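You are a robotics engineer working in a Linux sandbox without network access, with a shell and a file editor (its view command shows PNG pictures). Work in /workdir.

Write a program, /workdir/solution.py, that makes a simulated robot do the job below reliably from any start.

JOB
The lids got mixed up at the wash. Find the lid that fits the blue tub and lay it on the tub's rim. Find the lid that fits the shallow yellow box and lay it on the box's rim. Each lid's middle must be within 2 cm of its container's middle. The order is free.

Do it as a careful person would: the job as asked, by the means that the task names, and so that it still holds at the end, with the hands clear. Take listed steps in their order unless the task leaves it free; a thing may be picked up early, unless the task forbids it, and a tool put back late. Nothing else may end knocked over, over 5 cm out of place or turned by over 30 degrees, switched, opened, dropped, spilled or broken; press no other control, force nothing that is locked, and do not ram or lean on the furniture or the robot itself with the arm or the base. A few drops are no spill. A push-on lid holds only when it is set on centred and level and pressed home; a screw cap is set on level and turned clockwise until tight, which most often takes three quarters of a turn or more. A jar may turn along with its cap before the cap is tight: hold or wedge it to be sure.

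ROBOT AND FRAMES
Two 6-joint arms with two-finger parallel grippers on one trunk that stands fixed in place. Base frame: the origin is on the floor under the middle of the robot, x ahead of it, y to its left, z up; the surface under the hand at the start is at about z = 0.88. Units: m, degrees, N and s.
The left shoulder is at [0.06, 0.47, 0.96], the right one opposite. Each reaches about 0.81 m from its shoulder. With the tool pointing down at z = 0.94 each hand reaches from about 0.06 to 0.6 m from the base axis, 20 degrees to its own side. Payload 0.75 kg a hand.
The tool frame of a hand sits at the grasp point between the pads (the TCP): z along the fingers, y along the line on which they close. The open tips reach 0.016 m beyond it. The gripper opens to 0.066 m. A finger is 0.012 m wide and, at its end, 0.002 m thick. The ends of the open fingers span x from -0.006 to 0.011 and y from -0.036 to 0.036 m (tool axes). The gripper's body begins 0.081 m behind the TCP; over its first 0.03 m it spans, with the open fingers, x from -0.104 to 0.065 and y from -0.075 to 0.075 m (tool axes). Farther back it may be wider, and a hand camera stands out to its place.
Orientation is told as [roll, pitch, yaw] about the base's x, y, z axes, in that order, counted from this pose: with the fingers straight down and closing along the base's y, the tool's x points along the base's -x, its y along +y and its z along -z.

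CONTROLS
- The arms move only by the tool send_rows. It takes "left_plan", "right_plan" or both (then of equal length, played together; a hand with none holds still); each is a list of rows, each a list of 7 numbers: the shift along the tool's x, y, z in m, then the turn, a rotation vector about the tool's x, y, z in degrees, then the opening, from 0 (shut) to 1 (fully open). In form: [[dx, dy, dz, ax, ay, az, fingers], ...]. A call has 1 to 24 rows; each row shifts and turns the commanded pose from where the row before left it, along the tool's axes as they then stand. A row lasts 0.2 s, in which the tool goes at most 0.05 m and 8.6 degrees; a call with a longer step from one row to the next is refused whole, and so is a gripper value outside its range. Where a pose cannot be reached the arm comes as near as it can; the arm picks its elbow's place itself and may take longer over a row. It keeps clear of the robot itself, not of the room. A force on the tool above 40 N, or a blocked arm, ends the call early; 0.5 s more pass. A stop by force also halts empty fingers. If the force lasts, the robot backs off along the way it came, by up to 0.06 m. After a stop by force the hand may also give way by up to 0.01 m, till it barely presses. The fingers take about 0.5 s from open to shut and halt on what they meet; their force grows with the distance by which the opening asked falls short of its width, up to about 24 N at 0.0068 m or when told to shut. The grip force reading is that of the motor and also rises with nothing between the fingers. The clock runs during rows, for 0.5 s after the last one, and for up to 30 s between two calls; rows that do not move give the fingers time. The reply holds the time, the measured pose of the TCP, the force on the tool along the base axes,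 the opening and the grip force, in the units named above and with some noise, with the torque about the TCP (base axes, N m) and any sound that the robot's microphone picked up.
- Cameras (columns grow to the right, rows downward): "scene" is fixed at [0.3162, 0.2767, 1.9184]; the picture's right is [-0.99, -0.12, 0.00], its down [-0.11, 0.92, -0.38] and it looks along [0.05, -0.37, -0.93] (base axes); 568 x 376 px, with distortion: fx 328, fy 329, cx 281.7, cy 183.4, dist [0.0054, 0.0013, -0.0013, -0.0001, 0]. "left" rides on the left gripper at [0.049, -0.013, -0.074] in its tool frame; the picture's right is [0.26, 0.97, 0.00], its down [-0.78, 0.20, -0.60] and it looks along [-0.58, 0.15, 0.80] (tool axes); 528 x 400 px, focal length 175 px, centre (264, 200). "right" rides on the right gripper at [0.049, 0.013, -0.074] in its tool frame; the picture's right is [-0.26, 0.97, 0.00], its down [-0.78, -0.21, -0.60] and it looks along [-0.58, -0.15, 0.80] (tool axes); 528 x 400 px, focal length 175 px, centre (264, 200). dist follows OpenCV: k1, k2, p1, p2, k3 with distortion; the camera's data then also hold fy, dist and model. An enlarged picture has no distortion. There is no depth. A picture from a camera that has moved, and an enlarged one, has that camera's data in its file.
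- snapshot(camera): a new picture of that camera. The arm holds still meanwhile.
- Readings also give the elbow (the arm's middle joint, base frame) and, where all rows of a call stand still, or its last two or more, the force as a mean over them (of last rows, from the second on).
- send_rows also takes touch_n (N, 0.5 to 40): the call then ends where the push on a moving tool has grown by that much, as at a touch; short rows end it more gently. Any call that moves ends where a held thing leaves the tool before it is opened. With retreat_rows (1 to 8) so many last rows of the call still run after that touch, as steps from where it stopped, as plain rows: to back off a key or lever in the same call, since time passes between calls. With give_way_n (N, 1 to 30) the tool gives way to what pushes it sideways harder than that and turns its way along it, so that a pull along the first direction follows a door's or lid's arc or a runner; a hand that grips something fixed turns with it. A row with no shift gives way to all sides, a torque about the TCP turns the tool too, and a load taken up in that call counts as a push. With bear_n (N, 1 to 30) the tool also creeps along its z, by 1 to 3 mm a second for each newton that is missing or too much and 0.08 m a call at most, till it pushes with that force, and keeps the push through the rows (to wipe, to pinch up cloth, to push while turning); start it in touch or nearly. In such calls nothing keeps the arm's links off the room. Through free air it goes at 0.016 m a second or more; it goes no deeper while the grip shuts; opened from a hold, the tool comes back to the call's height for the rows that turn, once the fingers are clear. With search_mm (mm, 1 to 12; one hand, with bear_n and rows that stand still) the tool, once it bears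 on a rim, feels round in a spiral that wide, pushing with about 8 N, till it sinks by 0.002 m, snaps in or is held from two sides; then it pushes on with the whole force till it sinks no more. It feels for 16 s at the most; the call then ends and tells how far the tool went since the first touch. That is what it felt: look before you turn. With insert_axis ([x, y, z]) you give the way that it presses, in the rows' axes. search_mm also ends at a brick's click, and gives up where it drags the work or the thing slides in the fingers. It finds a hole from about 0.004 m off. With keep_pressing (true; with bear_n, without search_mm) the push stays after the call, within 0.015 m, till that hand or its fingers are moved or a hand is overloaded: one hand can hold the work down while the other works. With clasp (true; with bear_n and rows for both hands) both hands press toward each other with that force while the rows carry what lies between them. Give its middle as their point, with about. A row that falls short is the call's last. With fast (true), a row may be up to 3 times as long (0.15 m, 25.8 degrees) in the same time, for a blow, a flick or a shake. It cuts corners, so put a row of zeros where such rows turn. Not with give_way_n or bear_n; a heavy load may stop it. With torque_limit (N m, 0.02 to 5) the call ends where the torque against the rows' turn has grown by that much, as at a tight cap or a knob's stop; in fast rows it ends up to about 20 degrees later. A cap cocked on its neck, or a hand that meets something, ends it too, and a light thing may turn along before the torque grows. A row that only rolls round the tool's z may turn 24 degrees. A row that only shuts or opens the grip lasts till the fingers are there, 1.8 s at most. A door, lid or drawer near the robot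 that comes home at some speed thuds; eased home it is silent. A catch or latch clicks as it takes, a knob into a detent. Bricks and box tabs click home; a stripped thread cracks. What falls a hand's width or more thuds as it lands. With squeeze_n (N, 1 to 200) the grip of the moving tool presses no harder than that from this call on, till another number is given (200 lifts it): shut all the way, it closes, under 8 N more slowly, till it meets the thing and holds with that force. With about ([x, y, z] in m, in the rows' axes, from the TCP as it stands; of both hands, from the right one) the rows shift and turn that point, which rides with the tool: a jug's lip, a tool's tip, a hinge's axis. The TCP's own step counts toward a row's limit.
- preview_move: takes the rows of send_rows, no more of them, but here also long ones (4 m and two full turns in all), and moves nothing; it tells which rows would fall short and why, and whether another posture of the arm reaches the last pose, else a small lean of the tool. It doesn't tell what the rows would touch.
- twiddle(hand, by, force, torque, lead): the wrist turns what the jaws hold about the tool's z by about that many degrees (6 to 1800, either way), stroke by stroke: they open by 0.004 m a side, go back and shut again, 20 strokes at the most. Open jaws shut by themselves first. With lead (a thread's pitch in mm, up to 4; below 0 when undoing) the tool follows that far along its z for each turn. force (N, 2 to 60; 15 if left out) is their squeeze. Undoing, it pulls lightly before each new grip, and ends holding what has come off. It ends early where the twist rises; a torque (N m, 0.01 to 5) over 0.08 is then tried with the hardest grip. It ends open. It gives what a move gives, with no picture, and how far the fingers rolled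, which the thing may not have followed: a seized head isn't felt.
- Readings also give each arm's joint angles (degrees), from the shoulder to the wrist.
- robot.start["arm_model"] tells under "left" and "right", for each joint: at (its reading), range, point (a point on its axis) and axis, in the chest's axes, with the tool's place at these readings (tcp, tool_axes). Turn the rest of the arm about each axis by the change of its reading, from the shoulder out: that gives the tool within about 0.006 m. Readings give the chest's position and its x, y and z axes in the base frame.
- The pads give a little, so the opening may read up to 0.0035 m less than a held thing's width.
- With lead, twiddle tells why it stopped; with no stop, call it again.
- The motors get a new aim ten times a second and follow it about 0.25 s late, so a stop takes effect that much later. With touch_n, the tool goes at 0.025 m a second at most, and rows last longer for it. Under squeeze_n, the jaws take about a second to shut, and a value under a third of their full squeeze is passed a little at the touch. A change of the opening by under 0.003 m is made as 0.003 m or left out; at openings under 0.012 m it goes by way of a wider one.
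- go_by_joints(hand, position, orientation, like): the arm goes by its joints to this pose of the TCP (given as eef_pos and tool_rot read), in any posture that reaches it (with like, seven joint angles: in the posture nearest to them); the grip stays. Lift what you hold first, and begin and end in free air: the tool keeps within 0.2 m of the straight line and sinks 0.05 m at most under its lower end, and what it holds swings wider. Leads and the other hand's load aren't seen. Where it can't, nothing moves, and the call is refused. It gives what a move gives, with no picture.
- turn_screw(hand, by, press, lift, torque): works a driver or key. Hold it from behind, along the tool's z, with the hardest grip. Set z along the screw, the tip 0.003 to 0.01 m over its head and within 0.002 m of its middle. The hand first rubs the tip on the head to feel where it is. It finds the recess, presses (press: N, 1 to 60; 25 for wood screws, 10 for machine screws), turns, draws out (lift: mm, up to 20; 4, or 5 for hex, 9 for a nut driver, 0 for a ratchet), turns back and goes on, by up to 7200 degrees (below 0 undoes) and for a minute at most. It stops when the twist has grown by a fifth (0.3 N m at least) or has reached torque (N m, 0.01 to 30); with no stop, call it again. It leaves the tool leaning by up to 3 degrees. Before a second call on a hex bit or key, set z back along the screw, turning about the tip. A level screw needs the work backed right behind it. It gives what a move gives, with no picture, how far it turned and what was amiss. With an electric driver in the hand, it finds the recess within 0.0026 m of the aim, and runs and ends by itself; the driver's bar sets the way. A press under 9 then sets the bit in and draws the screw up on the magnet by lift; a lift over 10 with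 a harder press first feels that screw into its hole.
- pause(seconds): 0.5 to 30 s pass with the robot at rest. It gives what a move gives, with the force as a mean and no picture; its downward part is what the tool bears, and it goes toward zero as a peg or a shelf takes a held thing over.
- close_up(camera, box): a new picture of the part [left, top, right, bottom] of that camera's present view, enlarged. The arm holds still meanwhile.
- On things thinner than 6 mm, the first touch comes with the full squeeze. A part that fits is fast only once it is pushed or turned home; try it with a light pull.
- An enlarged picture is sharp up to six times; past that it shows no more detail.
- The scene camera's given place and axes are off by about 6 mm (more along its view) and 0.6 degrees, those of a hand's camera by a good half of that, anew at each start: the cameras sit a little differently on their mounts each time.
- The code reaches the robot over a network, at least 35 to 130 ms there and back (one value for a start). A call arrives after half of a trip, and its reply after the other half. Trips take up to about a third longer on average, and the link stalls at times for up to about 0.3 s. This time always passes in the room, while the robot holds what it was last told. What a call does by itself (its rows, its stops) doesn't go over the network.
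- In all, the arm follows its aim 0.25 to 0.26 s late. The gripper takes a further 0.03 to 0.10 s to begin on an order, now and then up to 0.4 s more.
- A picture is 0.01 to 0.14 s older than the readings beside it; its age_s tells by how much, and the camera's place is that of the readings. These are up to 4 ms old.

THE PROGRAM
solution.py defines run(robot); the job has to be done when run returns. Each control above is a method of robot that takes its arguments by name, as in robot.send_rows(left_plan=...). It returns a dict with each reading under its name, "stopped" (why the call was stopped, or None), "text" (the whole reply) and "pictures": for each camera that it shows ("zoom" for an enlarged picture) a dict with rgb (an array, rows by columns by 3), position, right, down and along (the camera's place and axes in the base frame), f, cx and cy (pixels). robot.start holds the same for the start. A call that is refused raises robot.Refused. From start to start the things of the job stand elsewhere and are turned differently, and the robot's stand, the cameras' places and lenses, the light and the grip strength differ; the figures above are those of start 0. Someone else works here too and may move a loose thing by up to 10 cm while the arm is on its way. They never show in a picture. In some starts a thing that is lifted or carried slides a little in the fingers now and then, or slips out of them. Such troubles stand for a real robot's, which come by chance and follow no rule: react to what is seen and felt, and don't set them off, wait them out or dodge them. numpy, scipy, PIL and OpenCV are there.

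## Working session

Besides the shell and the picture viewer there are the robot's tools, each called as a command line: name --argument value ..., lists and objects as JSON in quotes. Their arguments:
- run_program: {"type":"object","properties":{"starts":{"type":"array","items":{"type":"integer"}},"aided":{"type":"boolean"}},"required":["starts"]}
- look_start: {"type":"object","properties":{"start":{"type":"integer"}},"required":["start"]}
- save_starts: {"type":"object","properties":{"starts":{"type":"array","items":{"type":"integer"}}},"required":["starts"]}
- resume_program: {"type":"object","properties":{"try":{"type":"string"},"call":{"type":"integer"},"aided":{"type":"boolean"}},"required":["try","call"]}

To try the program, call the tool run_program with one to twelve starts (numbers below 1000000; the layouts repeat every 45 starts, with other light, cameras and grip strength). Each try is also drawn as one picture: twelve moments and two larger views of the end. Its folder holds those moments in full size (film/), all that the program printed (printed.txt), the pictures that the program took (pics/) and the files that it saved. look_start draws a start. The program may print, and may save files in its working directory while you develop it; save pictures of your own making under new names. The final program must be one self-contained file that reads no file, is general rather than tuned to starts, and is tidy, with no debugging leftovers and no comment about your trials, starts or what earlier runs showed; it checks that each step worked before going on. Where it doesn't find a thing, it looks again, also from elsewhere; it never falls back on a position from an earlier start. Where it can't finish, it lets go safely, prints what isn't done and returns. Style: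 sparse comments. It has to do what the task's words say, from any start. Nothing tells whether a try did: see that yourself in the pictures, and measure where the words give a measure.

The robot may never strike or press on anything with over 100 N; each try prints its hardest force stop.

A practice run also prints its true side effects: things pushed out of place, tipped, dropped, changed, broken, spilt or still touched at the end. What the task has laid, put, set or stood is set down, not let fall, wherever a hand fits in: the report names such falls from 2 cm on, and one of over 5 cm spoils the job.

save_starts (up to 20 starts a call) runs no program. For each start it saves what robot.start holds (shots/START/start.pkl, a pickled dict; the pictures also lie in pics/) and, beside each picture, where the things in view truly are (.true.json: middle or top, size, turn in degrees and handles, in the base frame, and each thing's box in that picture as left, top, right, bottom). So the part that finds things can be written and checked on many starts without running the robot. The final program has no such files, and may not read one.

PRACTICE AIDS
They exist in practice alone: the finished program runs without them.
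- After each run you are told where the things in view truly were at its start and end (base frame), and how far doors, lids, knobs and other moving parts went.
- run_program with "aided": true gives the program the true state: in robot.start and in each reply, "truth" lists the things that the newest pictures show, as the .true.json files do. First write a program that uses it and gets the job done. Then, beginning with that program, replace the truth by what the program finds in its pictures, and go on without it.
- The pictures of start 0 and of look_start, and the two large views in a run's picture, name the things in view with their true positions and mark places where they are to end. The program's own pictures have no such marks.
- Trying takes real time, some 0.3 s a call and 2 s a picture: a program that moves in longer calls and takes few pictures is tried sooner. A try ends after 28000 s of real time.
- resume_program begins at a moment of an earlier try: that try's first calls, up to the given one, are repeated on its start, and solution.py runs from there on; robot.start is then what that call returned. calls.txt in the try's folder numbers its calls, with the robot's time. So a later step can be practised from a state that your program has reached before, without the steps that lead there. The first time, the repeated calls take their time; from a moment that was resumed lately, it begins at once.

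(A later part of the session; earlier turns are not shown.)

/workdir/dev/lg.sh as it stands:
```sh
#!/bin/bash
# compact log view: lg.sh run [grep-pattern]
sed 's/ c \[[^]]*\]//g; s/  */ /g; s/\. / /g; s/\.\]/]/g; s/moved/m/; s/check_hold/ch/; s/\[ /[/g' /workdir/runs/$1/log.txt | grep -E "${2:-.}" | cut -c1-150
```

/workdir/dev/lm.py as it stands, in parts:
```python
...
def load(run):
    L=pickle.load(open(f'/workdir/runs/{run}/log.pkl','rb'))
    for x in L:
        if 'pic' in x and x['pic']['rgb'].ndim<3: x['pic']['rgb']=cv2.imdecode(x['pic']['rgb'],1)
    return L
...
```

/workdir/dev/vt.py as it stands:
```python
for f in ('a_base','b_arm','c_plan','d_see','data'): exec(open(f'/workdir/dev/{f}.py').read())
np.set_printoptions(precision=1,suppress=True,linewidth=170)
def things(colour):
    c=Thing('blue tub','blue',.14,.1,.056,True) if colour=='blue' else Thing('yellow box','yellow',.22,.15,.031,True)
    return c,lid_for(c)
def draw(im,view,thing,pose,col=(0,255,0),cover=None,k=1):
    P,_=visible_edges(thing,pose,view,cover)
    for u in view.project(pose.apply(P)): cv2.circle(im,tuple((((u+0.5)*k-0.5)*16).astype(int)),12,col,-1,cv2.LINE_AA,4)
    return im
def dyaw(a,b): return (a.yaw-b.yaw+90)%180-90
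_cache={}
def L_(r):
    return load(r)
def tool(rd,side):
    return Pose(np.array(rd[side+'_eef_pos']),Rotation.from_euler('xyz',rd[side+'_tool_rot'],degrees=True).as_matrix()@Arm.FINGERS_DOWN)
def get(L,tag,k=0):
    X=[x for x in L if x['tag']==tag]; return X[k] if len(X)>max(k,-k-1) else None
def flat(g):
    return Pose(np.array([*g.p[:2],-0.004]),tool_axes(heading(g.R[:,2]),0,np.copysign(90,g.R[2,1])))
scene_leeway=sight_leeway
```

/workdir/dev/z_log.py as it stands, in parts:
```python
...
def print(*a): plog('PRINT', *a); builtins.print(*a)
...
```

run_program --starts '[135,136,137,138,139,140,141,142,143,144,145,146]' --aided true

```text
start 135: the program ran to its end; ended at 157 s after 135 calls; force stops 0; side effects: none; picture: runs/017_start135/film.png
truly, at the start (base frame, m): blue tub lid middle [0.42, 0.27, 1.009], turned -180.0 degrees; blue tub middle [0.395, 0.11, 0.908], turned -160.0 degrees; yellow food box lid middle [0.48, -0.4, 1.009], turned 90.0 degrees; yellow food box middle [0.56, -0.17, 1.006], turned 180.0 degrees; sugar pot middle [0.42, 0.27, 0.942], turned 90.0 degrees; mixing bowl middle [0.56, -0.17, 0.935], turned 90.0 degrees; measuring cup middle [0.48, -0.4, 0.943], turned 90.0 degrees; calculator equals key middle [0.62, 0.137, 0.899], slid to -0.0 (shut 0.0, open 0.002); calculator divide key middle [0.625, 0.16, 0.899], slid to -0.0 (shut 0.0, open 0.002); calculator zero key middle [0.63, 0.184, 0.899], slid to -0.0 (shut 0.0, open 0.002); calculator plus key middle [0.643, 0.132, 0.899], slid to -0.0 (shut 0.0, open 0.002); mug middle [0.617, 0.266, 0.936], turned -85.0 degrees; calculator three key middle [0.648, 0.156, 0.899], slid to -0.0 (shut 0.0, open 0.002); calculator clear key middle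 [0.635, 0.207, 0.899], slid to -0.0 (shut 0.0, open 0.002)
truly, at the end (base frame, m): blue tub lid middle [0.395, 0.11, 0.936], turned -159.0 degrees; blue tub middle [0.395, 0.11, 0.908], turned -160.0 degrees; yellow food box lid middle [0.558, -0.168, 1.024], turned -179.0 degrees; yellow food box middle [0.56, -0.17, 1.006], turned 180.0 degrees; sugar pot lid middle [0.453, -0.6, 0.915], turned 90.0 degrees; measuring cup middle [0.48, -0.4, 0.943], turned 90.0 degrees
truly, parts that move: calculator equals key slides from 0 (shut) to 2 (open) mm: -0 at the start, -0 to -0 on the way, -0 at the end; calculator divide key slides from 0 (shut) to 2 (open) mm: -0 at the start, -0 to -0 on the way, -0 at the end; calculator zero key slides from 0 (shut) to 2 (open) mm: -0 at the start, -0 to -0 on the way, -0 at the end; calculator plus key slides from 0 (shut) to 2 (open) mm: -0 at the start, -0 to -0 on the way, -0 at the end; calculator three key slides from 0 (shut) to 2 (open) mm: -0 at the start, -0 to -0 on the way, -0 at the end; calculator clear key slides from 0 (shut) to 2 (open) mm: -0 at the start, -0 to -0 on the way, -0 at the end; calculator one key slides from 0 (shut) to 2 (open) mm: -0 at the start, -0 to -0 on the way, -0 at the end; calculator two key slides from 0 (shut) to 2 (open) mm: -0 at the start, -0 to -0 on the way, -0 at the end

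start 136: the program ran to its end; ended at 167 s after 144 calls; force stops 0; side effects: none; picture: runs/017_start136/film.png
truly, at the start (base frame, m): blue tub lid middle [0.42, 0.22, 1.009], turned -180.0 degrees; blue tub middle [0.37, -0.01, 0.908], turned 87.0 degrees; yellow food box lid middle [0.48, -0.45, 1.009], turned 90.0 degrees; yellow food box middle [0.56, -0.22, 1.006], turned 180.0 degrees; sugar pot middle [0.42, 0.22, 0.942], turned 90.0 degrees; mixing bowl middle [0.56, -0.22, 0.935], turned 90.0 degrees; measuring cup middle [0.48, -0.45, 0.943], turned 90.0 degrees; mug middle [0.617, 0.216, 0.936], turned -85.0 degrees; top counter drawer middle [0.543, 0.449, 0.744], slid to 0.0 (shut 0.0, open 0.46)
truly, at the end (base frame, m): blue tub lid middle [0.369, -0.014, 0.936], turned -94.0 degrees; blue tub middle [0.37, -0.01, 0.908], turned 87.0 degrees; yellow food box lid middle [0.559, -0.219, 1.022], turned -180.0 degrees; yellow food box middle [0.56, -0.22, 1.006], turned 180.0 degrees; sugar pot lid middle [0.398, -0.65, 0.915], turned 90.0 degrees; measuring cup middle [0.48, -0.45, 0.943], turned 90.0 degrees
truly, parts that move: top counter drawer slides from 0 (shut) to 460 (open) mm: 0 at the start, 0 to 0 on the way, 0 at the end; calculator clear key slides from 0 (shut) to 2 (open) mm: -0 at the start, -0 to -0 on the way, -0 at the end; calculator zero key slides from 0 (shut) to 2 (open) mm: -0 at the start, -0 to -0 on the way, -0 at the end; calculator one key slides from 0 (shut) to 2 (open) mm: -0 at the start, -0 to -0 on the way, -0 at the end; calculator divide key slides from 0 (shut) to 2 (open) mm: -0 at the start, -0 to -0 on the way, -0 at the end; calculator two key slides from 0 (shut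) to 2 (open) mm: -0 at the start, -0 to -0 on the way, -0 at the end; calculator equals key slides from 0 (shut) to 2 (open) mm: -0 at the start, -0 to -0 on the way, -0 at the end; calculator three key slides from 0 (shut) to 2 (open) mm: -0 at the start, -0 to -0 on the way, -0 at the end

start 137: the program ran to its end; ended at 349 s after 261 calls; force stops 2, the hardest at 40 N; side effects: none; picture: runs/017_start137/film.png
truly, at the start (base frame, m): blue tub lid middle [0.42, 0.27, 1.009], turned -180.0 degrees; blue tub middle [0.421, 0.087, 0.908], turned 75.0 degrees; yellow food box lid middle [0.48, -0.4, 1.009], turned 90.0 degrees; yellow food box middle [0.56, -0.17, 1.006], turned 180.0 degrees; sugar pot middle [0.42, 0.27, 0.942], turned 90.0 degrees; mixing bowl middle [0.56, -0.17, 0.935], turned 90.0 degrees; measuring cup middle [0.48, -0.4, 0.943], turned 90.0 degrees; calculator equals key middle [0.62, 0.137, 0.899], slid to -0.0 (shut 0.0, open 0.002); calculator divide key middle [0.625, 0.16, 0.899], slid to -0.0 (shut 0.0, open 0.002); calculator zero key middle [0.63, 0.184, 0.899], slid to -0.0 (shut 0.0, open 0.002); calculator plus key middle [0.643, 0.132, 0.899], slid to -0.0 (shut 0.0, open 0.002); mug middle [0.617, 0.266, 0.936], turned -85.0 degrees; calculator three key middle [0.648, 0.156, 0.899], slid to -0.0 (shut 0.0, open 0.002); calculator clear key middle [0.635, 0.207, 0.899], slid to -0.0 (shut 0.0, open 0.002)
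truly, at the end (base frame, m): blue tub lid middle [0.458, 0.224, 1.009], turned -157.0 degrees; blue tub middle [0.421, 0.087, 0.908], turned 75.0 degrees; yellow food box lid middle [0.562, -0.167, 1.022], turned -179.0 degrees; yellow food box middle [0.56, -0.17, 1.006], turned 180.0 degrees; sugar pot lid middle [0.464, -0.6, 0.915], turned 90.0 degrees; measuring cup middle [0.48, -0.4, 0.943], turned 90.0 degrees
truly, parts that move: calculator equals key slides from 0 (shut) to 2 (open) mm: -0 at the start, -0 to -0 on the way, -0 at the end; calculator divide key slides from 0 (shut) to 2 (open) mm: -0 at the start, -0 to -0 on the way, -0 at the end; calculator zero key slides from 0 (shut) to 2 (open) mm: -0 at the start, -0 to -0 on the way, -0 at the end; calculator plus key slides from 0 (shut) to 2 (open) mm: -0 at the start, -0 to -0 on the way, -0 at the end; calculator three key slides from 0 (shut) to 2 (open) mm: -0 at the start, -0 to -0 on the way, -0 at the end; calculator clear key slides from 0 (shut) to 2 (open) mm: -0 at the start, -0 to -0 on the way, -0 at the end; calculator one key slides from 0 (shut) to 2 (open) mm: -0 at the start, -0 to -0 on the way, -0 at the end; calculator two key slides from 0 (shut) to 2 (open) mm: -0 at the start, -0 to -0 on the way, -0 at the end
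blue tub: the pinch does not catch the lid of the blue tub
blue tub: the left arm stopped: stopped in row 1 (left hand): the force on the tool passed its limit at 40 N (the readings are from after the stop); the commanded pose is now the measured one
blue tub: the pinch does not catch the lid of the blue tub
blue tub: the left arm stopped: stopped in row 1 (left hand): the force on the tool passed its limit at 40 N (the readings are from after the stop); the commanded pose is now the measured one
Not done: the lid does not lie centred on the blue tub.

start 138: the program ran to its end; ended at 159 s after 141 calls; force stops 0; side effects: none; picture: runs/017_start138/film.png
truly, at the start (base frame, m): blue tub lid middle [0.42, 0.22, 1.009], turned -180.0 degrees; blue tub middle [0.375, -0.017, 0.908], turned -74.0 degrees; yellow food box lid middle [0.48, -0.45, 1.009], turned 90.0 degrees; yellow food box middle [0.56, -0.22, 1.006], turned -180.0 degrees; sugar pot middle [0.42, 0.22, 0.942], turned 90.0 degrees; mixing bowl middle [0.56, -0.22, 0.935], turned 90.0 degrees; measuring cup middle [0.48, -0.45, 0.943], turned 90.0 degrees; mug middle [0.617, 0.217, 0.936], turned -85.0 degrees; top counter drawer middle [0.543, 0.449, 0.744], slid to 0.0 (shut 0.0, open 0.46)
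truly, at the end (base frame, m): blue tub lid middle [0.377, -0.016, 0.936], turned 106.0 degrees; blue tub middle [0.375, -0.017, 0.908], turned -74.0 degrees; yellow food box lid middle [0.559, -0.218, 1.022], turned 180.0 degrees; yellow food box middle [0.56, -0.22, 1.006], turned -180.0 degrees; sugar pot lid middle [0.42, -0.69, 0.915], turned 90.0 degrees; measuring cup middle [0.48, -0.45, 0.943], turned 90.0 degrees
truly, parts that move: top counter drawer slides from 0 (shut) to 460 (open) mm: 0 at the start, 0 to 0 on the way, 0 at the end; calculator divide key slides from 0 (shut) to 2 (open) mm: -0 at the start, -0 to -0 on the way, -0 at the end; calculator zero key slides from 0 (shut) to 2 (open) mm: -0 at the start, -0 to -0 on the way, -0 at the end; calculator equals key slides from 0 (shut) to 2 (open) mm: -0 at the start, -0 to -0 on the way, -0 at the end; calculator clear key slides from 0 (shut) to 2 (open) mm: -0 at the start, -0 to -0 on the way, -0 at the end; calculator three key slides from 0 (shut) to 2 (open) mm: -0 at the start, -0 to -0 on the way, -0 at the end; calculator two key slides from 0 (shut) to 2 (open) mm: -0 at the start, -0 to -0 on the way, -0 at the end; calculator plus key slides from 0 (shut) to 2 (open) mm: -0 at the start, -0 to -0 on the way, -0 at the end

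start 139: the program ran to its end; ended at 158 s after 153 calls; force stops 0; side effects: none; picture: runs/017_start139/film.png
truly, at the start (base frame, m): blue tub lid middle [0.42, 0.17, 1.009], turned -180.0 degrees; blue tub middle [0.351, -0.001, 0.908], turned 110.0 degrees; yellow food box lid middle [0.48, -0.5, 1.009], turned 90.0 degrees; yellow food box middle [0.56, -0.27, 1.006], turned 180.0 degrees; measuring cup middle [0.48, -0.5, 0.943], turned 90.0 degrees; mixing bowl middle [0.56, -0.27, 0.935], turned 90.0 degrees; sugar pot middle [0.42, 0.17, 0.942], turned 90.0 degrees; mug middle [0.617, 0.166, 0.936], turned -85.0 degrees; top counter drawer middle [0.543, 0.399, 0.744], slid to 0.0 (shut 0.0, open 0.46)
truly, at the end (base frame, m): blue tub lid middle [0.352, -0.001, 0.936], turned 109.0 degrees; blue tub middle [0.351, -0.001, 0.908], turned 110.0 degrees; yellow food box lid middle [0.559, -0.27, 1.022], turned 180.0 degrees; yellow food box middle [0.56, -0.27, 1.006], turned -180.0 degrees; measuring cup middle [0.48, -0.5, 0.943], turned 90.0 degrees; sugar pot lid middle [0.42, -0.741, 0.915], turned 90.0 degrees
truly, parts that move: top counter drawer slides from 0 (shut) to 460 (open) mm: 0 at the start, 0 to 0 on the way, 0 at the end; calculator clear key slides from 0 (shut) to 2 (open) mm: -0 at the start, -0 to -0 on the way, -0 at the end; calculator zero key slides from 0 (shut) to 2 (open) mm: -0 at the start, -0 to -0 on the way, -0 at the end; calculator divide key slides from 0 (shut) to 2 (open) mm: -0 at the start, -0 to -0 on the way, -0 at the end; calculator equals key slides from 0 (shut) to 2 (open) mm: -0 at the start, -0 to -0 on the way, -0 at the end; calculator two key slides from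 0 (shut) to 2 (open) mm: -0 at the start, -0 to -0 on the way, -0 at the end; calculator one key slides from 0 (shut) to 2 (open) mm: -0 at the start, -0 to -0 on the way, -0 at the end; calculator three key slides from 0 (shut) to 2 (open) mm: -0 at the start, -0 to -0 on the way, -0 at the end

start 140: the program ran to its end; ended at 237 s after 187 calls; force stops 0; side effects: none; picture: runs/017_start140/film.png
truly, at the start (base frame, m): blue tub lid middle [0.42, 0.17, 1.009], turned -180.0 degrees; blue tub middle [0.41, -0.062, 0.908], turned 90.0 degrees; yellow food box lid middle [0.48, -0.5, 1.009], turned 90.0 degrees; yellow food box middle [0.56, -0.27, 1.006], turned 180.0 degrees; mixing bowl middle [0.56, -0.27, 0.935], turned 90.0 degrees; sugar pot middle [0.42, 0.17, 0.942], turned 90.0 degrees; measuring cup middle [0.48, -0.5, 0.943], turned 90.0 degrees; mug middle [0.617, 0.166, 0.936], turned -85.0 degrees; top counter drawer middle [0.543, 0.399, 0.744], slid to 0.0 (shut 0.0, open 0.46)
truly, at the end (base frame, m): blue tub lid middle [0.412, -0.061, 0.936], turned -90.0 degrees; blue tub middle [0.41, -0.062, 0.908], turned 90.0 degrees; yellow food box lid middle [0.559, -0.267, 1.022], turned -180.0 degrees; yellow food box middle [0.558, -0.27, 1.006], turned -180.0 degrees; sugar pot lid middle [0.36, -0.7, 0.915], turned 90.0 degrees; measuring cup middle [0.48, -0.5, 0.943], turned 90.0 degrees
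truly, parts that move: top counter drawer slides from 0 (shut) to 460 (open) mm: 0 at the start, 0 to 0 on the way, 0 at the end; calculator clear key slides from 0 (shut) to 2 (open) mm: -0 at the start, -0 to -0 on the way, -0 at the end; calculator zero key slides from 0 (shut) to 2 (open) mm: -0 at the start, -0 to -0 on the way, -0 at the end; calculator one key slides from 0 (shut) to 2 (open) mm: -0 at the start, -0 to -0 on the way, -0 at the end; calculator divide key slides from 0 (shut) to 2 (open) mm: -0 at the start, -0 to -0 on the way, -0 at the end; calculator two key slides from 0 (shut) to 2 (open) mm: -0 at the start, -0 to -0 on the way, -0 at the end; calculator four key slides from 0 (shut) to 2 (open) mm: -0 at the start, -0 to -0 on the way, -0 at the end; calculator three key slides from 0 (shut) to 2 (open) mm: -0 at the start, -0 to -0 on the way, -0 at the end
yellow box: it found no way there; nothing moved

start 141: the program ran to its end; ended at 152 s after 143 calls; force stops 0; side effects: none; picture: runs/017_start141/film.png
truly, at the start (base frame, m): blue tub lid middle [0.47, 0.22, 1.009], turned -180.0 degrees; blue tub middle [0.459, 0.029, 0.908], turned -152.0 degrees; yellow food box lid middle [0.53, -0.45, 1.009], turned 90.0 degrees; yellow food box middle [0.61, -0.22, 1.006], turned 180.0 degrees; sugar pot middle [0.47, 0.22, 0.942], turned 90.0 degrees; mixing bowl middle [0.61, -0.22, 0.935], turned 90.0 degrees; measuring cup middle [0.53, -0.45, 0.943], turned 90.0 degrees; mug middle [0.667, 0.216, 0.936], turned -85.0 degrees; top counter drawer middle [0.593, 0.449, 0.744], slid to 0.0 (shut 0.0, open 0.46)
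truly, at the end (base frame, m): blue tub lid middle [0.462, 0.032, 0.936], turned -152.0 degrees; blue tub middle [0.46, 0.03, 0.908], turned -152.0 degrees; yellow food box lid middle [0.61, -0.219, 1.022], turned 179.0 degrees; yellow food box middle [0.61, -0.22, 1.006], turned -180.0 degrees; sugar pot lid middle [0.47, -0.608, 0.915], turned 90.0 degrees; measuring cup middle [0.53, -0.45, 0.943], turned 90.0 degrees
truly, parts that move: top counter drawer slides from 0 (shut) to 460 (open) mm: 0 at the start, 0 to 0 on the way, 0 at the end; calculator clear key slides from 0 (shut) to 2 (open) mm: -0 at the start, -0 to -0 on the way, -0 at the end; calculator zero key slides from 0 (shut) to 2 (open) mm: -0 at the start, -0 to -0 on the way, -0 at the end; calculator divide key slides from 0 (shut) to 2 (open) mm: -0 at the start, -0 to -0 on the way, -0 at the end; calculator equals key slides from 0 (shut) to 2 (open) mm: -0 at the start, -0 to -0 on the way, -0 at the end; calculator one key slides from 0 (shut) to 2 (open) mm: -0 at the start, -0 to -0 on the way, -0 at the end; calculator two key slides from 0 (shut) to 2 (open) mm: -0 at the start, -0 to -0 on the way, -0 at the end; calculator plus key slides from 0 (shut) to 2 (open) mm: -0 at the start, -0 to -0 on the way, -0 at the end

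start 142: the program ran to its end; ended at 151 s after 144 calls; force stops 0; side effects: none; picture: runs/017_start142/film.png
truly, at the start (base frame, m): blue tub lid middle [0.42, 0.17, 1.009], turned -180.0 degrees; blue tub middle [0.431, -0.044, 0.908], turned 129.0 degrees; yellow food box lid middle [0.48, -0.5, 1.009], turned 90.0 degrees; yellow food box middle [0.56, -0.27, 1.006], turned 180.0 degrees; mixing bowl middle [0.56, -0.27, 0.935], turned 90.0 degrees; measuring cup middle [0.48, -0.5, 0.943], turned 90.0 degrees; sugar pot middle [0.42, 0.17, 0.942], turned 90.0 degrees
truly, at the end (base frame, m): blue tub lid middle [0.434, -0.043, 0.936], turned 130.0 degrees; blue tub middle [0.431, -0.044, 0.908], turned 129.0 degrees; yellow food box lid middle [0.561, -0.27, 1.022], turned -179.0 degrees; yellow food box middle [0.56, -0.27, 1.006], turned -180.0 degrees; sugar pot lid middle [0.42, -0.633, 0.915], turned 90.0 degrees; measuring cup middle [0.48, -0.5, 0.943], turned 90.0 degrees
truly, parts that move: calculator divide key slides from 0 (shut) to 2 (open) mm: -0 at the start, -0 to -0 on the way, -0 at the end; calculator equals key slides from 0 (shut) to 2 (open) mm: -0 at the start, -0 to -0 on the way, -0 at the end; calculator three key slides from 0 (shut) to 2 (open) mm: -0 at the start, -0 to -0 on the way, -0 at the end; calculator one key slides from 0 (shut) to 2 (open) mm: -0 at the start, -0 to -0 on the way, -0 at the end; calculator plus key slides from 0 (shut) to 2 (open) mm: -0 at the start, -0 to -0 on the way, -0 at the end; calculator five key slides from 0 (shut) to 2 (open) mm: -0 at the start, -0 to -0 on the way, -0 at the end; calculator six key slides from 0 (shut) to 2 (open) mm: -0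 at the start, -0 to -0 on the way, -0 at the end; calculator four key slides from 0 (shut) to 2 (open) mm: -0 at the start, -0 to -0 on the way, -0 at the end

start 143: the program ran to its end; ended at 168 s after 140 calls; force stops 0; side effects: none; picture: runs/017_start143/film.png
truly, at the start (base frame, m): blue tub lid middle [0.42, 0.22, 1.009], turned -180.0 degrees; blue tub middle [0.432, -0.025, 0.908], turned 80.0 degrees; yellow food box lid middle [0.48, -0.45, 1.009], turned 90.0 degrees; yellow food box middle [0.56, -0.22, 1.006], turned 180.0 degrees; sugar pot middle [0.42, 0.22, 0.942], turned 90.0 degrees; mixing bowl middle [0.56, -0.22, 0.935], turned 90.0 degrees; mug middle [0.617, 0.216, 0.936], turned -85.0 degrees; top counter drawer middle [0.543, 0.449, 0.744], slid to 0.0 (shut 0.0, open 0.46)
truly, at the end (base frame, m): blue tub lid middle [0.434, -0.028, 0.936], turned -102.0 degrees; blue tub middle [0.434, -0.025, 0.908], turned 80.0 degrees; yellow food box lid middle [0.561, -0.216, 1.022], turned -180.0 degrees; yellow food box middle [0.56, -0.22, 1.006], turned 180.0 degrees; sugar pot lid middle [0.371, -0.65, 0.915], turned 90.0 degrees; measuring cup middle [0.48, -0.45, 0.943], turned 90.0 degrees
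truly, parts that move: top counter drawer slides from 0 (shut) to 460 (open) mm: 0 at the start, 0 to 0 on the way, 0 at the end; calculator clear key slides from 0 (shut) to 2 (open) mm: -0 at the start, -0 to -0 on the way, -0 at the end; calculator zero key slides from 0 (shut) to 2 (open) mm: -0 at the start, -0 to -0 on the way, -0 at the end; calculator one key slides from 0 (shut) to 2 (open) mm: -0 at the start, -0 to -0 on the way, -0 at the end; calculator divide key slides from 0 (shut) to 2 (open) mm: -0 at the start, -0 to -0 on the way, -0 at the end; calculator two key slides from 0 (shut) to 2 (open) mm: -0 at the start, -0 to -0 on the way, -0 at the end; calculator equals key slides from 0 (shut) to 2 (open) mm: -0 at the start, -0 to -0 on the way, -0 at the end; calculator three key slides from 0 (shut) to 2 (open) mm: -0 at the start, -0 to -0 on the way, -0 at the end

start 144: the program ran to its end; ended at 158 s after 135 calls; force stops 0; side effects: none; picture: runs/017_start144/film.png
truly, at the start (base frame, m): blue tub lid middle [0.42, 0.27, 1.009], turned -180.0 degrees; blue tub middle [0.406, 0.038, 0.908], turned 173.0 degrees; yellow food box lid middle [0.48, -0.4, 1.009], turned 90.0 degrees; yellow food box middle [0.56, -0.17, 1.006], turned 180.0 degrees; sugar pot middle [0.42, 0.27, 0.942], turned 90.0 degrees; mixing bowl middle [0.56, -0.17, 0.935], turned 90.0 degrees; measuring cup middle [0.48, -0.4, 0.943], turned 90.0 degrees; calculator equals key middle [0.62, 0.137, 0.899], slid to -0.0 (shut 0.0, open 0.002); calculator divide key middle [0.625, 0.16, 0.899], slid to -0.0 (shut 0.0, open 0.002); calculator zero key middle [0.63, 0.184, 0.899], slid to -0.0 (shut 0.0, open 0.002); mug middle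 [0.617, 0.266, 0.936], turned -85.0 degrees; calculator plus key middle [0.643, 0.132, 0.899], slid to -0.0 (shut 0.0, open 0.002); sugar pot lid middle [0.42, -0.537, 0.915], turned 90.0 degrees
truly, at the end (base frame, m): blue tub lid middle [0.408, 0.039, 0.936], turned 173.0 degrees; blue tub middle [0.406, 0.038, 0.908], turned 173.0 degrees; yellow food box lid middle [0.559, -0.168, 1.022], turned -179.0 degrees; yellow food box middle [0.56, -0.17, 1.006], turned -180.0 degrees; sugar pot lid middle [0.42, -0.537, 0.915], turned 90.0 degrees; measuring cup middle [0.48, -0.4, 0.943], turned 90.0 degrees
truly, parts that move: calculator equals key slides from 0 (shut) to 2 (open) mm: -0 at the start, -0 to -0 on the way, -0 at the end; calculator divide key slides from 0 (shut) to 2 (open) mm: -0 at the start, -0 to -0 on the way, -0 at the end; calculator zero key slides from 0 (shut) to 2 (open) mm: -0 at the start, -0 to -0 on the way, -0 at the end; calculator plus key slides from 0 (shut) to 2 (open) mm: -0 at the start, -0 to -0 on the way, -0 at the end; calculator clear key slides from 0 (shut) to 2 (open) mm: -0 at the start, -0 to -0 on the way, -0 at the end; calculator two key slides from 0 (shut) to 2 (open) mm: -0 at the start, -0 to -0 on the way, -0 at the end; calculator one key slides from 0 (shut) to 2 (open) mm: -0 at the start, -0 to -0 on the way, -0 at the end; calculator three key slides from 0 (shut) to 2 (open) mm: -0 at the start, -0 to -0 on the way, -0 at the end

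start 145: the program ran to its end; ended at 170 s after 140 calls; force stops 0; side effects: none; picture: runs/017_start145/film.png
truly, at the start (base frame, m): blue tub lid middle [0.42, 0.32, 1.009], turned -180.0 degrees; blue tub middle [0.374, 0.083, 0.908], turned -131.0 degrees; yellow food box lid middle [0.48, -0.35, 1.009], turned 90.0 degrees; yellow food box middle [0.56, -0.12, 1.006], turned 180.0 degrees; measuring cup middle [0.48, -0.35, 0.943], turned 90.0 degrees; sugar pot middle [0.42, 0.32, 0.942], turned 90.0 degrees; mixing bowl middle [0.56, -0.12, 0.935], turned 90.0 degrees; calculator equals key middle [0.62, 0.187, 0.899], slid to -0.0 (shut 0.0, open 0.002); calculator divide key middle [0.625, 0.21, 0.899], slid to -0.0 (shut 0.0, open 0.002); sugar pot lid middle [0.367, -0.55, 0.915], turned 90.0 degrees; calculator plus key middle [0.643, 0.182, 0.899], slid to -0.0 (shut 0.0, open 0.002)
truly, at the end (base frame, m): blue tub lid middle [0.377, 0.083, 0.936], turned -130.0 degrees; blue tub middle [0.376, 0.081, 0.908], turned -131.0 degrees; yellow food box lid middle [0.563, -0.122, 1.022], turned 179.0 degrees; yellow food box middle [0.561, -0.12, 1.006], turned 180.0 degrees; sugar pot lid middle [0.367, -0.55, 0.915], turned 90.0 degrees; rice cooker lid catch middle [0.667, -0.748, 1.11], slid to -0.0 (shut 0.0, open 0.002); sugar pot middle [0.42, 0.32, 0.942], turned 90.0 degrees; measuring cup middle [0.48, -0.35, 0.943], turned 90.0 degrees
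truly, parts that move: calculator equals key slides from 0 (shut) to 2 (open) mm: -0 at the start, -0 to -0 on the way, -0 at the end; calculator divide key slides from 0 (shut) to 2 (open) mm: -0 at the start, -0 to -0 on the way, -0 at the end; calculator plus key slides from 0 (shut) to 2 (open) mm: -0 at the start, -0 to -0 on the way, -0 at the end; calculator clear key slides from 0 (shut) to 2 (open) mm: -0 at the start, -0 to -0 on the way, -0 at the end; calculator zero key slides from 0 (shut) to 2 (open) mm: -0 at the start, -0 to -0 on the way, -0 at the end; calculator one key slides from 0 (shut) to 2 (open) mm: -0 at the start, -0 to -0 on the way, -0 at the end; calculator two key slides from 0 (shut) to 2 (open) mm: -0 at the start, -0 to -0 on the way, -0 at the end; calculator four key slides from 0 (shut) to 2 (open) mm: -0 at the start, -0 to -0 on the way, -0 at the end

start 146: the program ran to its end; ended at 160 s after 143 calls; force stops 0; side effects: none; picture: runs/017_start146/film.png
truly, at the start (base frame, m): blue tub lid middle [0.42, 0.17, 1.009], turned -180.0 degrees; blue tub middle [0.401, -0.003, 0.908], turned -129.0 degrees; yellow food box lid middle [0.48, -0.5, 1.009], turned 90.0 degrees; yellow food box middle [0.56, -0.27, 1.006], turned 180.0 degrees; mixing bowl middle [0.56, -0.27, 0.935], turned 90.0 degrees; sugar pot middle [0.42, 0.17, 0.942], turned 90.0 degrees; measuring cup middle [0.48, -0.5, 0.943], turned 90.0 degrees; mug middle [0.617, 0.166, 0.936], turned -85.0 degrees; top counter drawer middle [0.543, 0.399, 0.744], slid to 0.0 (shut 0.0, open 0.46)
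truly, at the end (base frame, m): blue tub lid middle [0.398, -0.005, 0.936], turned -130.0 degrees; blue tub middle [0.401, -0.003, 0.908], turned -129.0 degrees; yellow food box lid middle [0.561, -0.268, 1.022], turned -180.0 degrees; yellow food box middle [0.56, -0.27, 1.006], turned -180.0 degrees; sugar pot lid middle [0.42, -0.63, 0.915], turned 90.0 degrees; measuring cup middle [0.48, -0.5, 0.943], turned 90.0 degrees
truly, parts that move: top counter drawer slides from 0 (shut) to 460 (open) mm: 0 at the start, 0 to 0 on the way, 0 at the end; calculator clear key slides from 0 (shut) to 2 (open) mm: -0 at the start, -0 to -0 on the way, -0 at the end; calculator zero key slides from 0 (shut) to 2 (open) mm: -0 at the start, -0 to -0 on the way, -0 at the end; calculator one key slides from 0 (shut) to 2 (open) mm: -0 at the start, -0 to -0 on the way, -0 at the end; calculator divide key slides from 0 (shut) to 2 (open) mm: -0 at the start, -0 to -0 on the way, -0 at the end; calculator two key slides from 0 (shut) to 2 (open) mm: -0 at the start, -0 to -0 on the way, -0 at the end; calculator equals key slides from 0 (shut) to 2 (open) mm: -0 at the start, -0 to -0 on the way, -0 at the end; calculator four key slides from 0 (shut) to 2 (open) mm: -0 at the start, -0 to -0 on the way, -0 at the end
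```

```bash
cd /workdir; dev/lg.sh 017_start137 | head -70; echo; dev/lg.sh 017_start140 "BAD|PRINT|NOTE|REFUSED|CHANGED|SOUND|shut|END"; cat dev/v.py
```

```text
NOTE attempt/withdraw None [('left hand out of reach, approached as far as the arm can', 'row 3 (row 3: joint 5 at its end (1 is at the shoulder); sho
 #13 take/approach/survey lidb s0.62 u0.71 m [5 -7.1 -1.5] 3.2 err [5 7 -7] 
 #14 take/survey lidb s0.59 u0.70 m [-10.3 -2 -10.9] 2.1 err [-6 9 -6] 
 shut attempt/bring/take left w 0.0027 E [8.7 -6.9 -7.1] 4.4 t 37.8
 shut attempt/bring/take left w 0.0027 E [8.5 -8.4 -15 ] 4.4 t 43.6
 shut attempt/bring/take left w 0.0027 E [8.4 -10 -22.8] 4.4 t 51.0
PRINT blue tub: the pinch does not catch the lid of the blue tub
 #22 take/approach/survey lidy s0.60 u0.66 m [-0.7 -18.4 1.1] 1.0 err [-6 -11 -1] 
 #23 take/survey lidy s0.62 u0.68 m [0.7 -0.8 -0.6] 0.7 err [-5 -11 3] 
 shut attempt/bring/take right w 0.007 E [5 -7.1 -16.9] 1.5 t 86.2
 #25 aim/ch lidy s0.68 u0.83 m [3.1 21.5 6.9] 2.7 err [-4 10 1] rel [58 -150 116] y0 t1
 #26 aim/seen_in_place yely s0.75 u0.82 m [-0 0 0] 0.0 err [-4 9 1] 
 #27 lower/ch lidy s0.72 u0.83 m [0 -0.8 -0.3] 0.9 err [-4 9 5] rel [1 -31 46] y0 t3
 #28 lower/ch lidy s0.70 u0.81 m [-0.1 0 -0.4] 0.6 err [-4 9 4] rel [2 -31 24] y0 t2
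 #29 lower/ch lidy s0.72 u0.83 m [0 0.2 0.1] 0.1 err [-4 9 3] rel [-2 -33 11] y0 t1
 #30 seen_in_place yely s0.79 u0.86 m [-0 0.1 0 ] 0.0 err [-4 9 1] 
 #31 miss/check_lid lidy s0.77 u0.85 m [-1 1.4 0.3] 2.9 err [-4 9 1] rel [-1 -33 6] y0 t2
 #32 miss yely s0.79 u0.86 m [-0.1 0.2 0 ] 0.0 err [-4 9 1] rel [-1 -33 6] y0 t2
 #32 miss yely s0.79 u0.86 m [-0.1 0.2 0 ] 0.0 err [-4 9 1] rel [-1 -33 6] y0 t2
 #34 push/approach/survey lidy s0.70 u0.78 m [4 -7.7 -5.9] 3.7 err [0 2 -5] 
 shut attempt/push right w 0.0 E [11.3 8.6 -4.6] 3.7 t 117.5
 #35 push/check_lid lidy s0.44 u0.72 m [1 1.2 -0.3] 1.2 err [-4 8 3] rel [-3 1 4] y1 t0
 #36 miss/check_lid lidy s0.80 u0.87 m [0.4 0.1 -0.2] 1.2 err [-5 8 3] rel [-3 2 4] y1 t0
 #37 miss yely s0.66 u0.91 m [0.5 -0.4 0 ] 0.2 err [-4 8 1] rel [-3 2 4] y1 t0
 #37 miss yely s0.56 u0.61 m [8.8 -0.5 0 ] 0.5 err [5 8 1] rel [-3 2 4] y1 t0
 #38 unfinished/miss/check_lid lidy s0.80 u0.87 m [0.1 0 -0.5] 1.2 err [-5 8 3] rel [-3 2 4] y1 t0
 #39 unfinished/miss yely s0.65 u0.89 m [0.9 -0.2 0 ] 0.4 err [-3 8 1] rel [-3 2 4] y1 t0
 #39 unfinished/miss yely s0.57 u0.63 m [8.6 -0.1 0 ] 0.8 err [4 9 1] rel [-3 2 4] y1 t0
 #51 take/approach/survey lidb s0.64 u0.72 m [5.9 -7.1 0.5] 3.2 err [7 7 -6] 
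 #52 take/survey lidb s0.64 u0.76 m [-10.5 -5 -11.5] 2.4 err [-6 7 -6] 
 shut attempt/bring/take left w 0.0027 E [10.1 -7.9 -7.8] 4.4 t 182.4
 shut attempt/bring/take left w 0.0027 E [10 -9.4 -15.7] 4.4 t 187.3
NOTE attempt/bring/take stopped in row 1 (left hand): the force on the tool passed its limit at 40 N (the readings are from after the stop); the comma
PRINT blue tub: the left arm stopped: stopped in row 1 (left hand): the force on the tool passed its limit at 40 N (the readings are from after the st
 #53 unfinished/miss/check_lid lidy s0.80 u0.87 m [-0.1 -0 -0.2] 1.2 err [-5 8 3] rel [-3 2 4] y1 t0
 #54 unfinished/miss yely s0.65 u0.91 m [0.8 0 0 ] 0.5 err [-3 9 1] rel [-3 2 4] y1 t0
 #54 unfinished/miss yely s0.62 u0.91 m [0.7 0 0 ] 0.4 err [-3 9 1] rel [-3 2 4] y1 t0
 #66 take/approach/survey lidb s0.65 u0.75 m [6.9 -6.4 0.5] 3.3 err [8 8 -6] 
 #67 take/survey lidb s0.60 u0.73 m [-11.3 -6 -11.1] 2.6 err [-6 6 -5] 
 shut attempt/bring/take left w 0.003 E [11.2 -7.4 -7.8] 4.4 t 255.8
CHANGED sugar pot [0.427, 0.264, 0.942] [0.431, 0.259, 0.943] 257.4
 shut attempt/bring/take left w 0.0027 E [11.1 -9 -15.6] 4.4 t 261.5
 shut attempt/bring/take left w 0.003 E [10.9 -10.5 -23.5] 4.4 t 269.5
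PRINT blue tub: the pinch does not catch the lid of the blue tub
 #68 unfinished/miss/check_lid lidy s0.80 u0.87 m [0.1 0.1 -0.6] 1.3 err [-5 9 2] rel [-3 2 4] y1 t0
 #69 unfinished/miss yely s0.65 u0.89 m [0.9 -0.2 0 ] 0.4 err [-3 8 1] rel [-3 2 4] y1 t0
 #69 unfinished/miss yely s0.65 u0.88 m [0.9 -0.3 0 ] 0.4 err [-3 8 1] rel [-3 2 4] y1 t0
 #81 take/approach/survey lidb s0.63 u0.71 m [8.6 -6.3 4.5] 3.4 err [9 9 -4] 
 #82 take/survey lidb s0.61 u0.75 m [-10.8 -9.9 -8.9] 2.9 err [-6 5 -3] 
 shut attempt/bring/take left w 0.0 E [13.7 -11.3 -6.1] 4.5 t 332.6
NOTE attempt/bring/take stopped in row 1 (left hand): the force on the tool passed its limit at 40 N (the readings are from after the stop); the comma
PRINT blue tub: the left arm stopped: stopped in row 1 (left hand): the force on the tool passed its limit at 40 N (the readings are from after the st
 #83 unfinished/miss/check_lid lidy s0.80 u0.86 m [-0.1 -0.1 -0.2] 1.3 err [-5 8 3] rel [-3 2 4] y1 t0
 #84 unfinished/miss yely s0.45 u0.85 m [0.6 0 0 ] 0.2 err [-4 9 1] rel [-3 2 4] y1 t0
 #84 unfinished/miss yely s0.67 u0.89 m [0.8 -0.3 0 ] 0.5 err [-3 8 1] rel [-3 2 4] y1 t0
PRINT Not done: the lid does not lie centred on the blue tub.
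END 348.3 rel [142 -0 77] y-52 t0 | rel [-3 2 4] y1 t0

 shut attempt/bring/take left w 0.007 E [-2.9 -18.3 16.2] 5.5 t 39.8
 shut attempt/push right w 0.0 E [4.7 -11.1 9.8] 4.3 t 77.1
REFUSED go_by_joints attempt/bring/take/approach it found no way there; nothing m
PRINT yellow box: it found no way there; nothing m
 shut attempt/bring/take right w 0.007 E [15.5 3 13.7] 3.1 t 163.9
 shut attempt/push right w 0.0 E [1.1 -7.4 9.9] 2.6 t 198.6
 shut attempt/push right w 0.0 E [-2.4 -8.4 6.6] 2.4 t 220.9
END 235.3 rel [1 -2 4] y0 t0 | rel [-3 1 4] y0 t0
# usage: v.py cols scale run:idx,idx ... ; overlays fits (green) and guesses (red)
exec(open('/workdir/dev/vt.py').read())
ims=[];ls=[]
for a in sys.argv[3:]:
    r,ii=a.split(':'); L=load(r)
    for i in ii.split(','):
        x=L[int(i)]; im=x['pic']['rgb'].copy()
        for f in x['fits'][-1:] if x['tag']!='search' else sorted(x['fits'],key=lambda f:f['score'])[-1:]:
            v=View({**x['pic'],'position':f['cam']}); th=things('blue' if 'blue' in f['name'] else 'yellow')[f['name'].startswith('lid')]
            P=Pose(*f['guess']); cv2.polylines(im,[v.project(P.apply(outline(th,count=2)[0])).astype(np.int32)],True,(255,0,0),1,cv2.LINE_AA)
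            draw(im,v,th,Pose(*f['pose']))
        ims.append(im); ls.append(r+' #'+i+' '+x['tag'])
montage(ims,ls,int(sys.argv[1]),float(sys.argv[2]))
```

View /workdir/runs/017_start137/film.png

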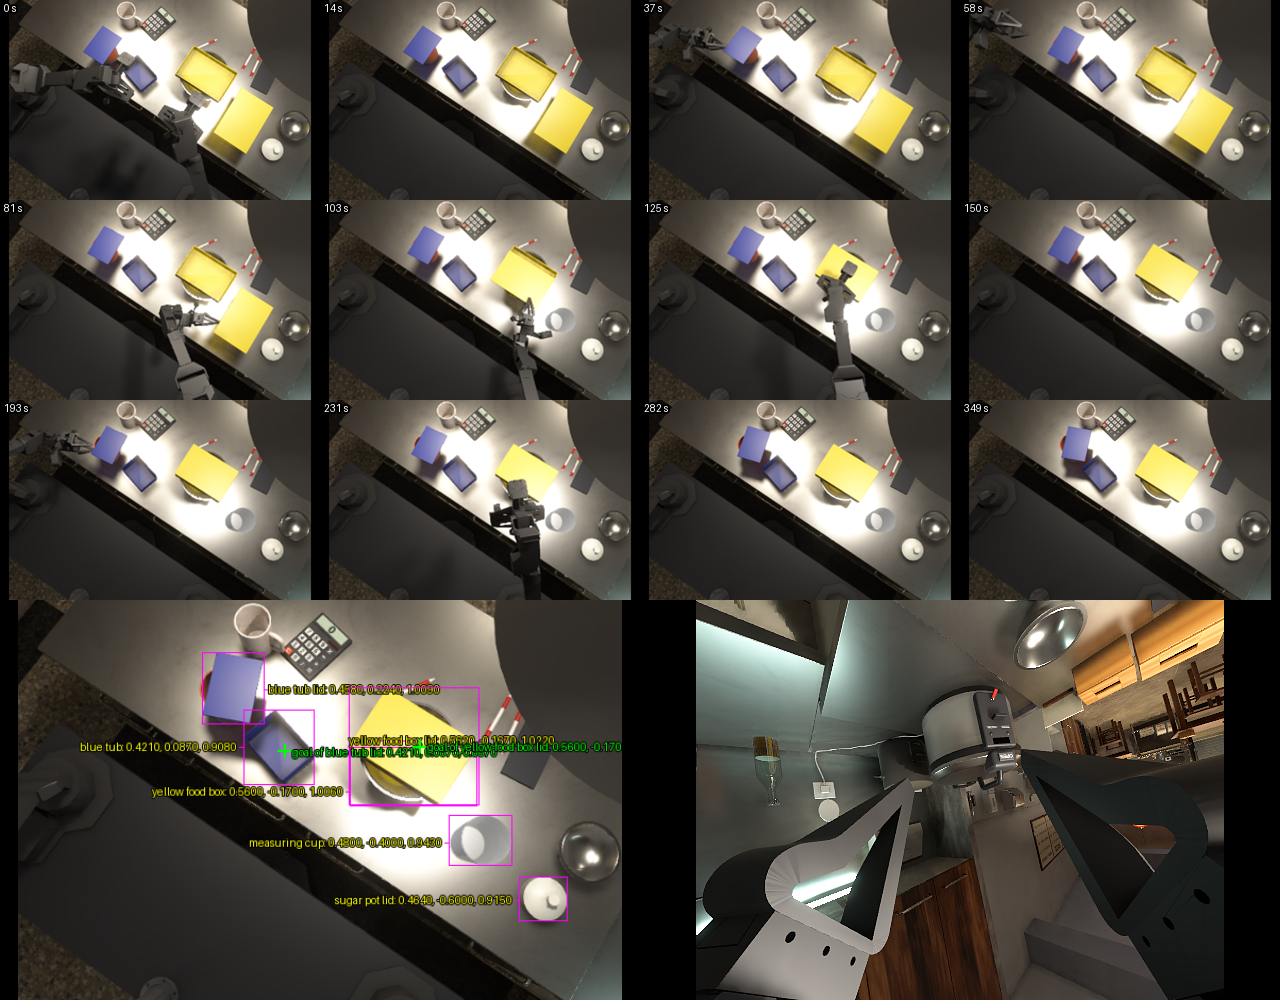

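```bash
cd /workdir; ls runs/017_start137/film; cat dev/vt.py; sed -n 19,48p runs/017_start137/calls.txt | tr '\n' ';'; cat > dev/t10.py <<'E'
exec(open('/workdir/dev/vt.py').read())
L=load(sys.argv[1])
for i in map(int,sys.argv[2].split(',')):
    x=L[i]; rd=x['rd']; print(i,x['tag'],{k:v for k,v in rd.items() if k.startswith(sys.argv[3]) and ('pos' in k or 'rot' in k or 'joint' in k)})
    for n in ('blue tub lid','sugar pot'): print('   ',n,x['truth'][n])
E
python dev/t10.py 017_start137 13,14,15,51,52 left
```

```text
00_0s.png
01_14s.png
02_37s.png
03_58s.png
04_81s.png
05_103s.png
06_125s.png
07_150s.png
08_193s.png
09_231s.png
10_282s.png
11_349s.png
for f in ('a_base','b_arm','c_plan','d_see','data'): exec(open(f'/workdir/dev/{f}.py').read())
np.set_printoptions(precision=1,suppress=True,linewidth=170)
def things(colour):
    c=Thing('blue tub','blue',.14,.1,.056,True) if colour=='blue' else Thing('yellow box','yellow',.22,.15,.031,True)
    return c,lid_for(c)
def draw(im,view,thing,pose,col=(0,255,0),cover=None,k=1):
    P,_=visible_edges(thing,pose,view,cover)
    for u in view.project(pose.apply(P)): cv2.circle(im,tuple((((u+0.5)*k-0.5)*16).astype(int)),12,col,-1,cv2.LINE_AA,4)
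    return im
def dyaw(a,b): return (a.yaw-b.yaw+90)%180-90
_cache={}
def L_(r):
    return load(r)
def tool(rd,side):
    return Pose(np.array(rd[side+'_eef_pos']),Rotation.from_euler('xyz',rd[side+'_tool_rot'],degrees=True).as_matrix()@Arm.FINGERS_DOWN)
def get(L,tag,k=0):
    X=[x for x in L if x['tag']==tag]; return X[k] if len(X)>max(k,-k-1) else None
def flat(g):
    return Pose(np.array([*g.p[:2],-0.004]),tool_axes(heading(g.R[:,2]),0,np.copysign(90,g.R[2,1])))
scene_leeway=sight_leeway
19 21.5 s snapshot;20 26.2 s go_by_joints;21 26.2 s snapshot;22 28.0 s send_rows;23 29.1 s send_rows;24 29.9 s send_rows;25 30.7 s send_rows;26 31.5 s send_rows;27 31.5 s snapshot;28 32.9 s send_rows;29 33.6 s send_rows;30 35.0 s send_rows;31 37.0 s send_rows;32 37.8 s send_rows;33 39.6 s send_rows;34 40.5 s send_rows;35 42.6 s send_rows;36 43.6 s send_rows;37 45.4 s send_rows;38 46.2 s send_rows;39 46.9 s send_rows;40 47.7 s send_rows;41 48.5 s send_rows;42 50.0 s send_rows;43 51.0 s send_rows;44 52.8 s send_rows;45 54.4 s send_rows;46 56.0 s send_rows;47 57.3 s send_rows;48 58.3 s send_rows;13 attempt/bring/take/approach/survey/hand_view {'left_eef_pos': [0.3763, 0.4303, 1.1636], 'left_tool_rot': [40.1, -0.8, -165.2], 'left_joint angles': [-16.6, -10.8, 0.0, 91.1, -139.4, -99.1, 5.4]}
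    blue tub lid {'name': 'blue tub lid', 'centre': [0.42, 0.27, 1.009], 'size': [0.144, 0.104, 0.008], 'yaw': -180.0, 'tilt': 0, 'foot_top_z': [1.005, 1.013]}
    sugar pot {'name': 'sugar pot', 'centre': [0.42, 0.27, 0.942], 'size': [0.092, 0.088, 0.125], 'yaw': 90.0, 'tilt': 0, 'foot_top_z': [0.88, 1.005]}
14 attempt/bring/take/survey/hand_view {'left_eef_pos': [0.3589, 0.3618, 1.0911], 'left_tool_rot': [79.5, 1.4, -164.6], 'left_joint angles': [-18.2, -12.6, 0.0, 130.1, -100.5, -87.4, -29.0]}
    blue tub lid {'name': 'blue tub lid', 'centre': [0.42, 0.27, 1.009], 'size': [0.144, 0.104, 0.008], 'yaw': -180.0, 'tilt': 0, 'foot_top_z': [1.005, 1.013]}
    sugar pot {'name': 'sugar pot', 'centre': [0.42, 0.27, 0.942], 'size': [0.092, 0.088, 0.125], 'yaw': 90.0, 'tilt': 0, 'foot_top_z': [0.88, 1.005]}
15 attempt/search/spots {'left_eef_pos': [0.2577, 0.6087, 1.2316], 'left_tool_rot': [0.0, -49.5, 35.1], 'left_joint angles': [-35.1, -45.3, 0.0, 105.8, 0.0, 70.1, -0.1]}
    blue tub lid {'name': 'blue tub lid', 'centre': [0.428, 0.258, 1.009], 'size': [0.144, 0.104, 0.008], 'yaw': -175.0, 'tilt': 0, 'foot_top_z': [1.005, 1.013]}
    sugar pot {'name': 'sugar pot', 'centre': [0.42, 0.27, 0.942], 'size': [0.092, 0.088, 0.125], 'yaw': 90.0, 'tilt': 0, 'foot_top_z': [0.88, 1.005]}
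51 attempt/bring/take/approach/survey/hand_view {'left_eef_pos': [0.3774, 0.4132, 1.169], 'left_tool_rot': [39.8, -0.5, -160.3], 'left_joint angles': [-13.1, -13.4, 0.0, 92.5, -140.3, -94.5, 12.3]}
    blue tub lid {'name': 'blue tub lid', 'centre': [0.428, 0.258, 1.009], 'size': [0.144, 0.104, 0.008], 'yaw': -175.0, 'tilt': 0, 'foot_top_z': [1.005, 1.013]}
    sugar pot {'name': 'sugar pot', 'centre': [0.42, 0.27, 0.942], 'size': [0.092, 0.088, 0.125], 'yaw': 90.0, 'tilt': 0, 'foot_top_z': [0.88, 1.005]}
52 attempt/bring/take/survey/hand_view {'left_eef_pos': [0.3606, 0.3459, 1.093], 'left_tool_rot': [80.2, 1.8, -159.4], 'left_joint angles': [-14.6, -16.6, 0.0, 133.9, -95.9, -79.9, -28.1]}
    blue tub lid {'name': 'blue tub lid', 'centre': [0.428, 0.258, 1.009], 'size': [0.144, 0.104, 0.008], 'yaw': -175.0, 'tilt': 0, 'foot_top_z': [1.005, 1.013]}
    sugar pot {'name': 'sugar pot', 'centre': [0.42, 0.27, 0.942], 'size': [0.092, 0.088, 0.125], 'yaw': 90.0, 'tilt': 0, 'foot_top_z': [0.88, 1.005]}
```

```bash
cd /workdir; python dev/v.py 2 1.2 017_start137:13,14; python - <<'E'
import cv2,numpy as np
a=cv2.imread('/workdir/tmp/a.png'); b=cv2.imread('/workdir/runs/017_start137/film/02_37s.png'); print(a.shape,b.shape)
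h,w=b.shape[:2]; c=b[:int(h*.45),:int(w*.5)]; c=cv2.resize(c,(a.shape[1],int(c.shape[0]*a.shape[1]/c.shape[1])),interpolation=cv2.INTER_CUBIC)
cv2.imwrite('/workdir/tmp/a.png',np.vstack([a,c]))
E
```

```text
(480, 1267, 3) (400, 640, 3)
```

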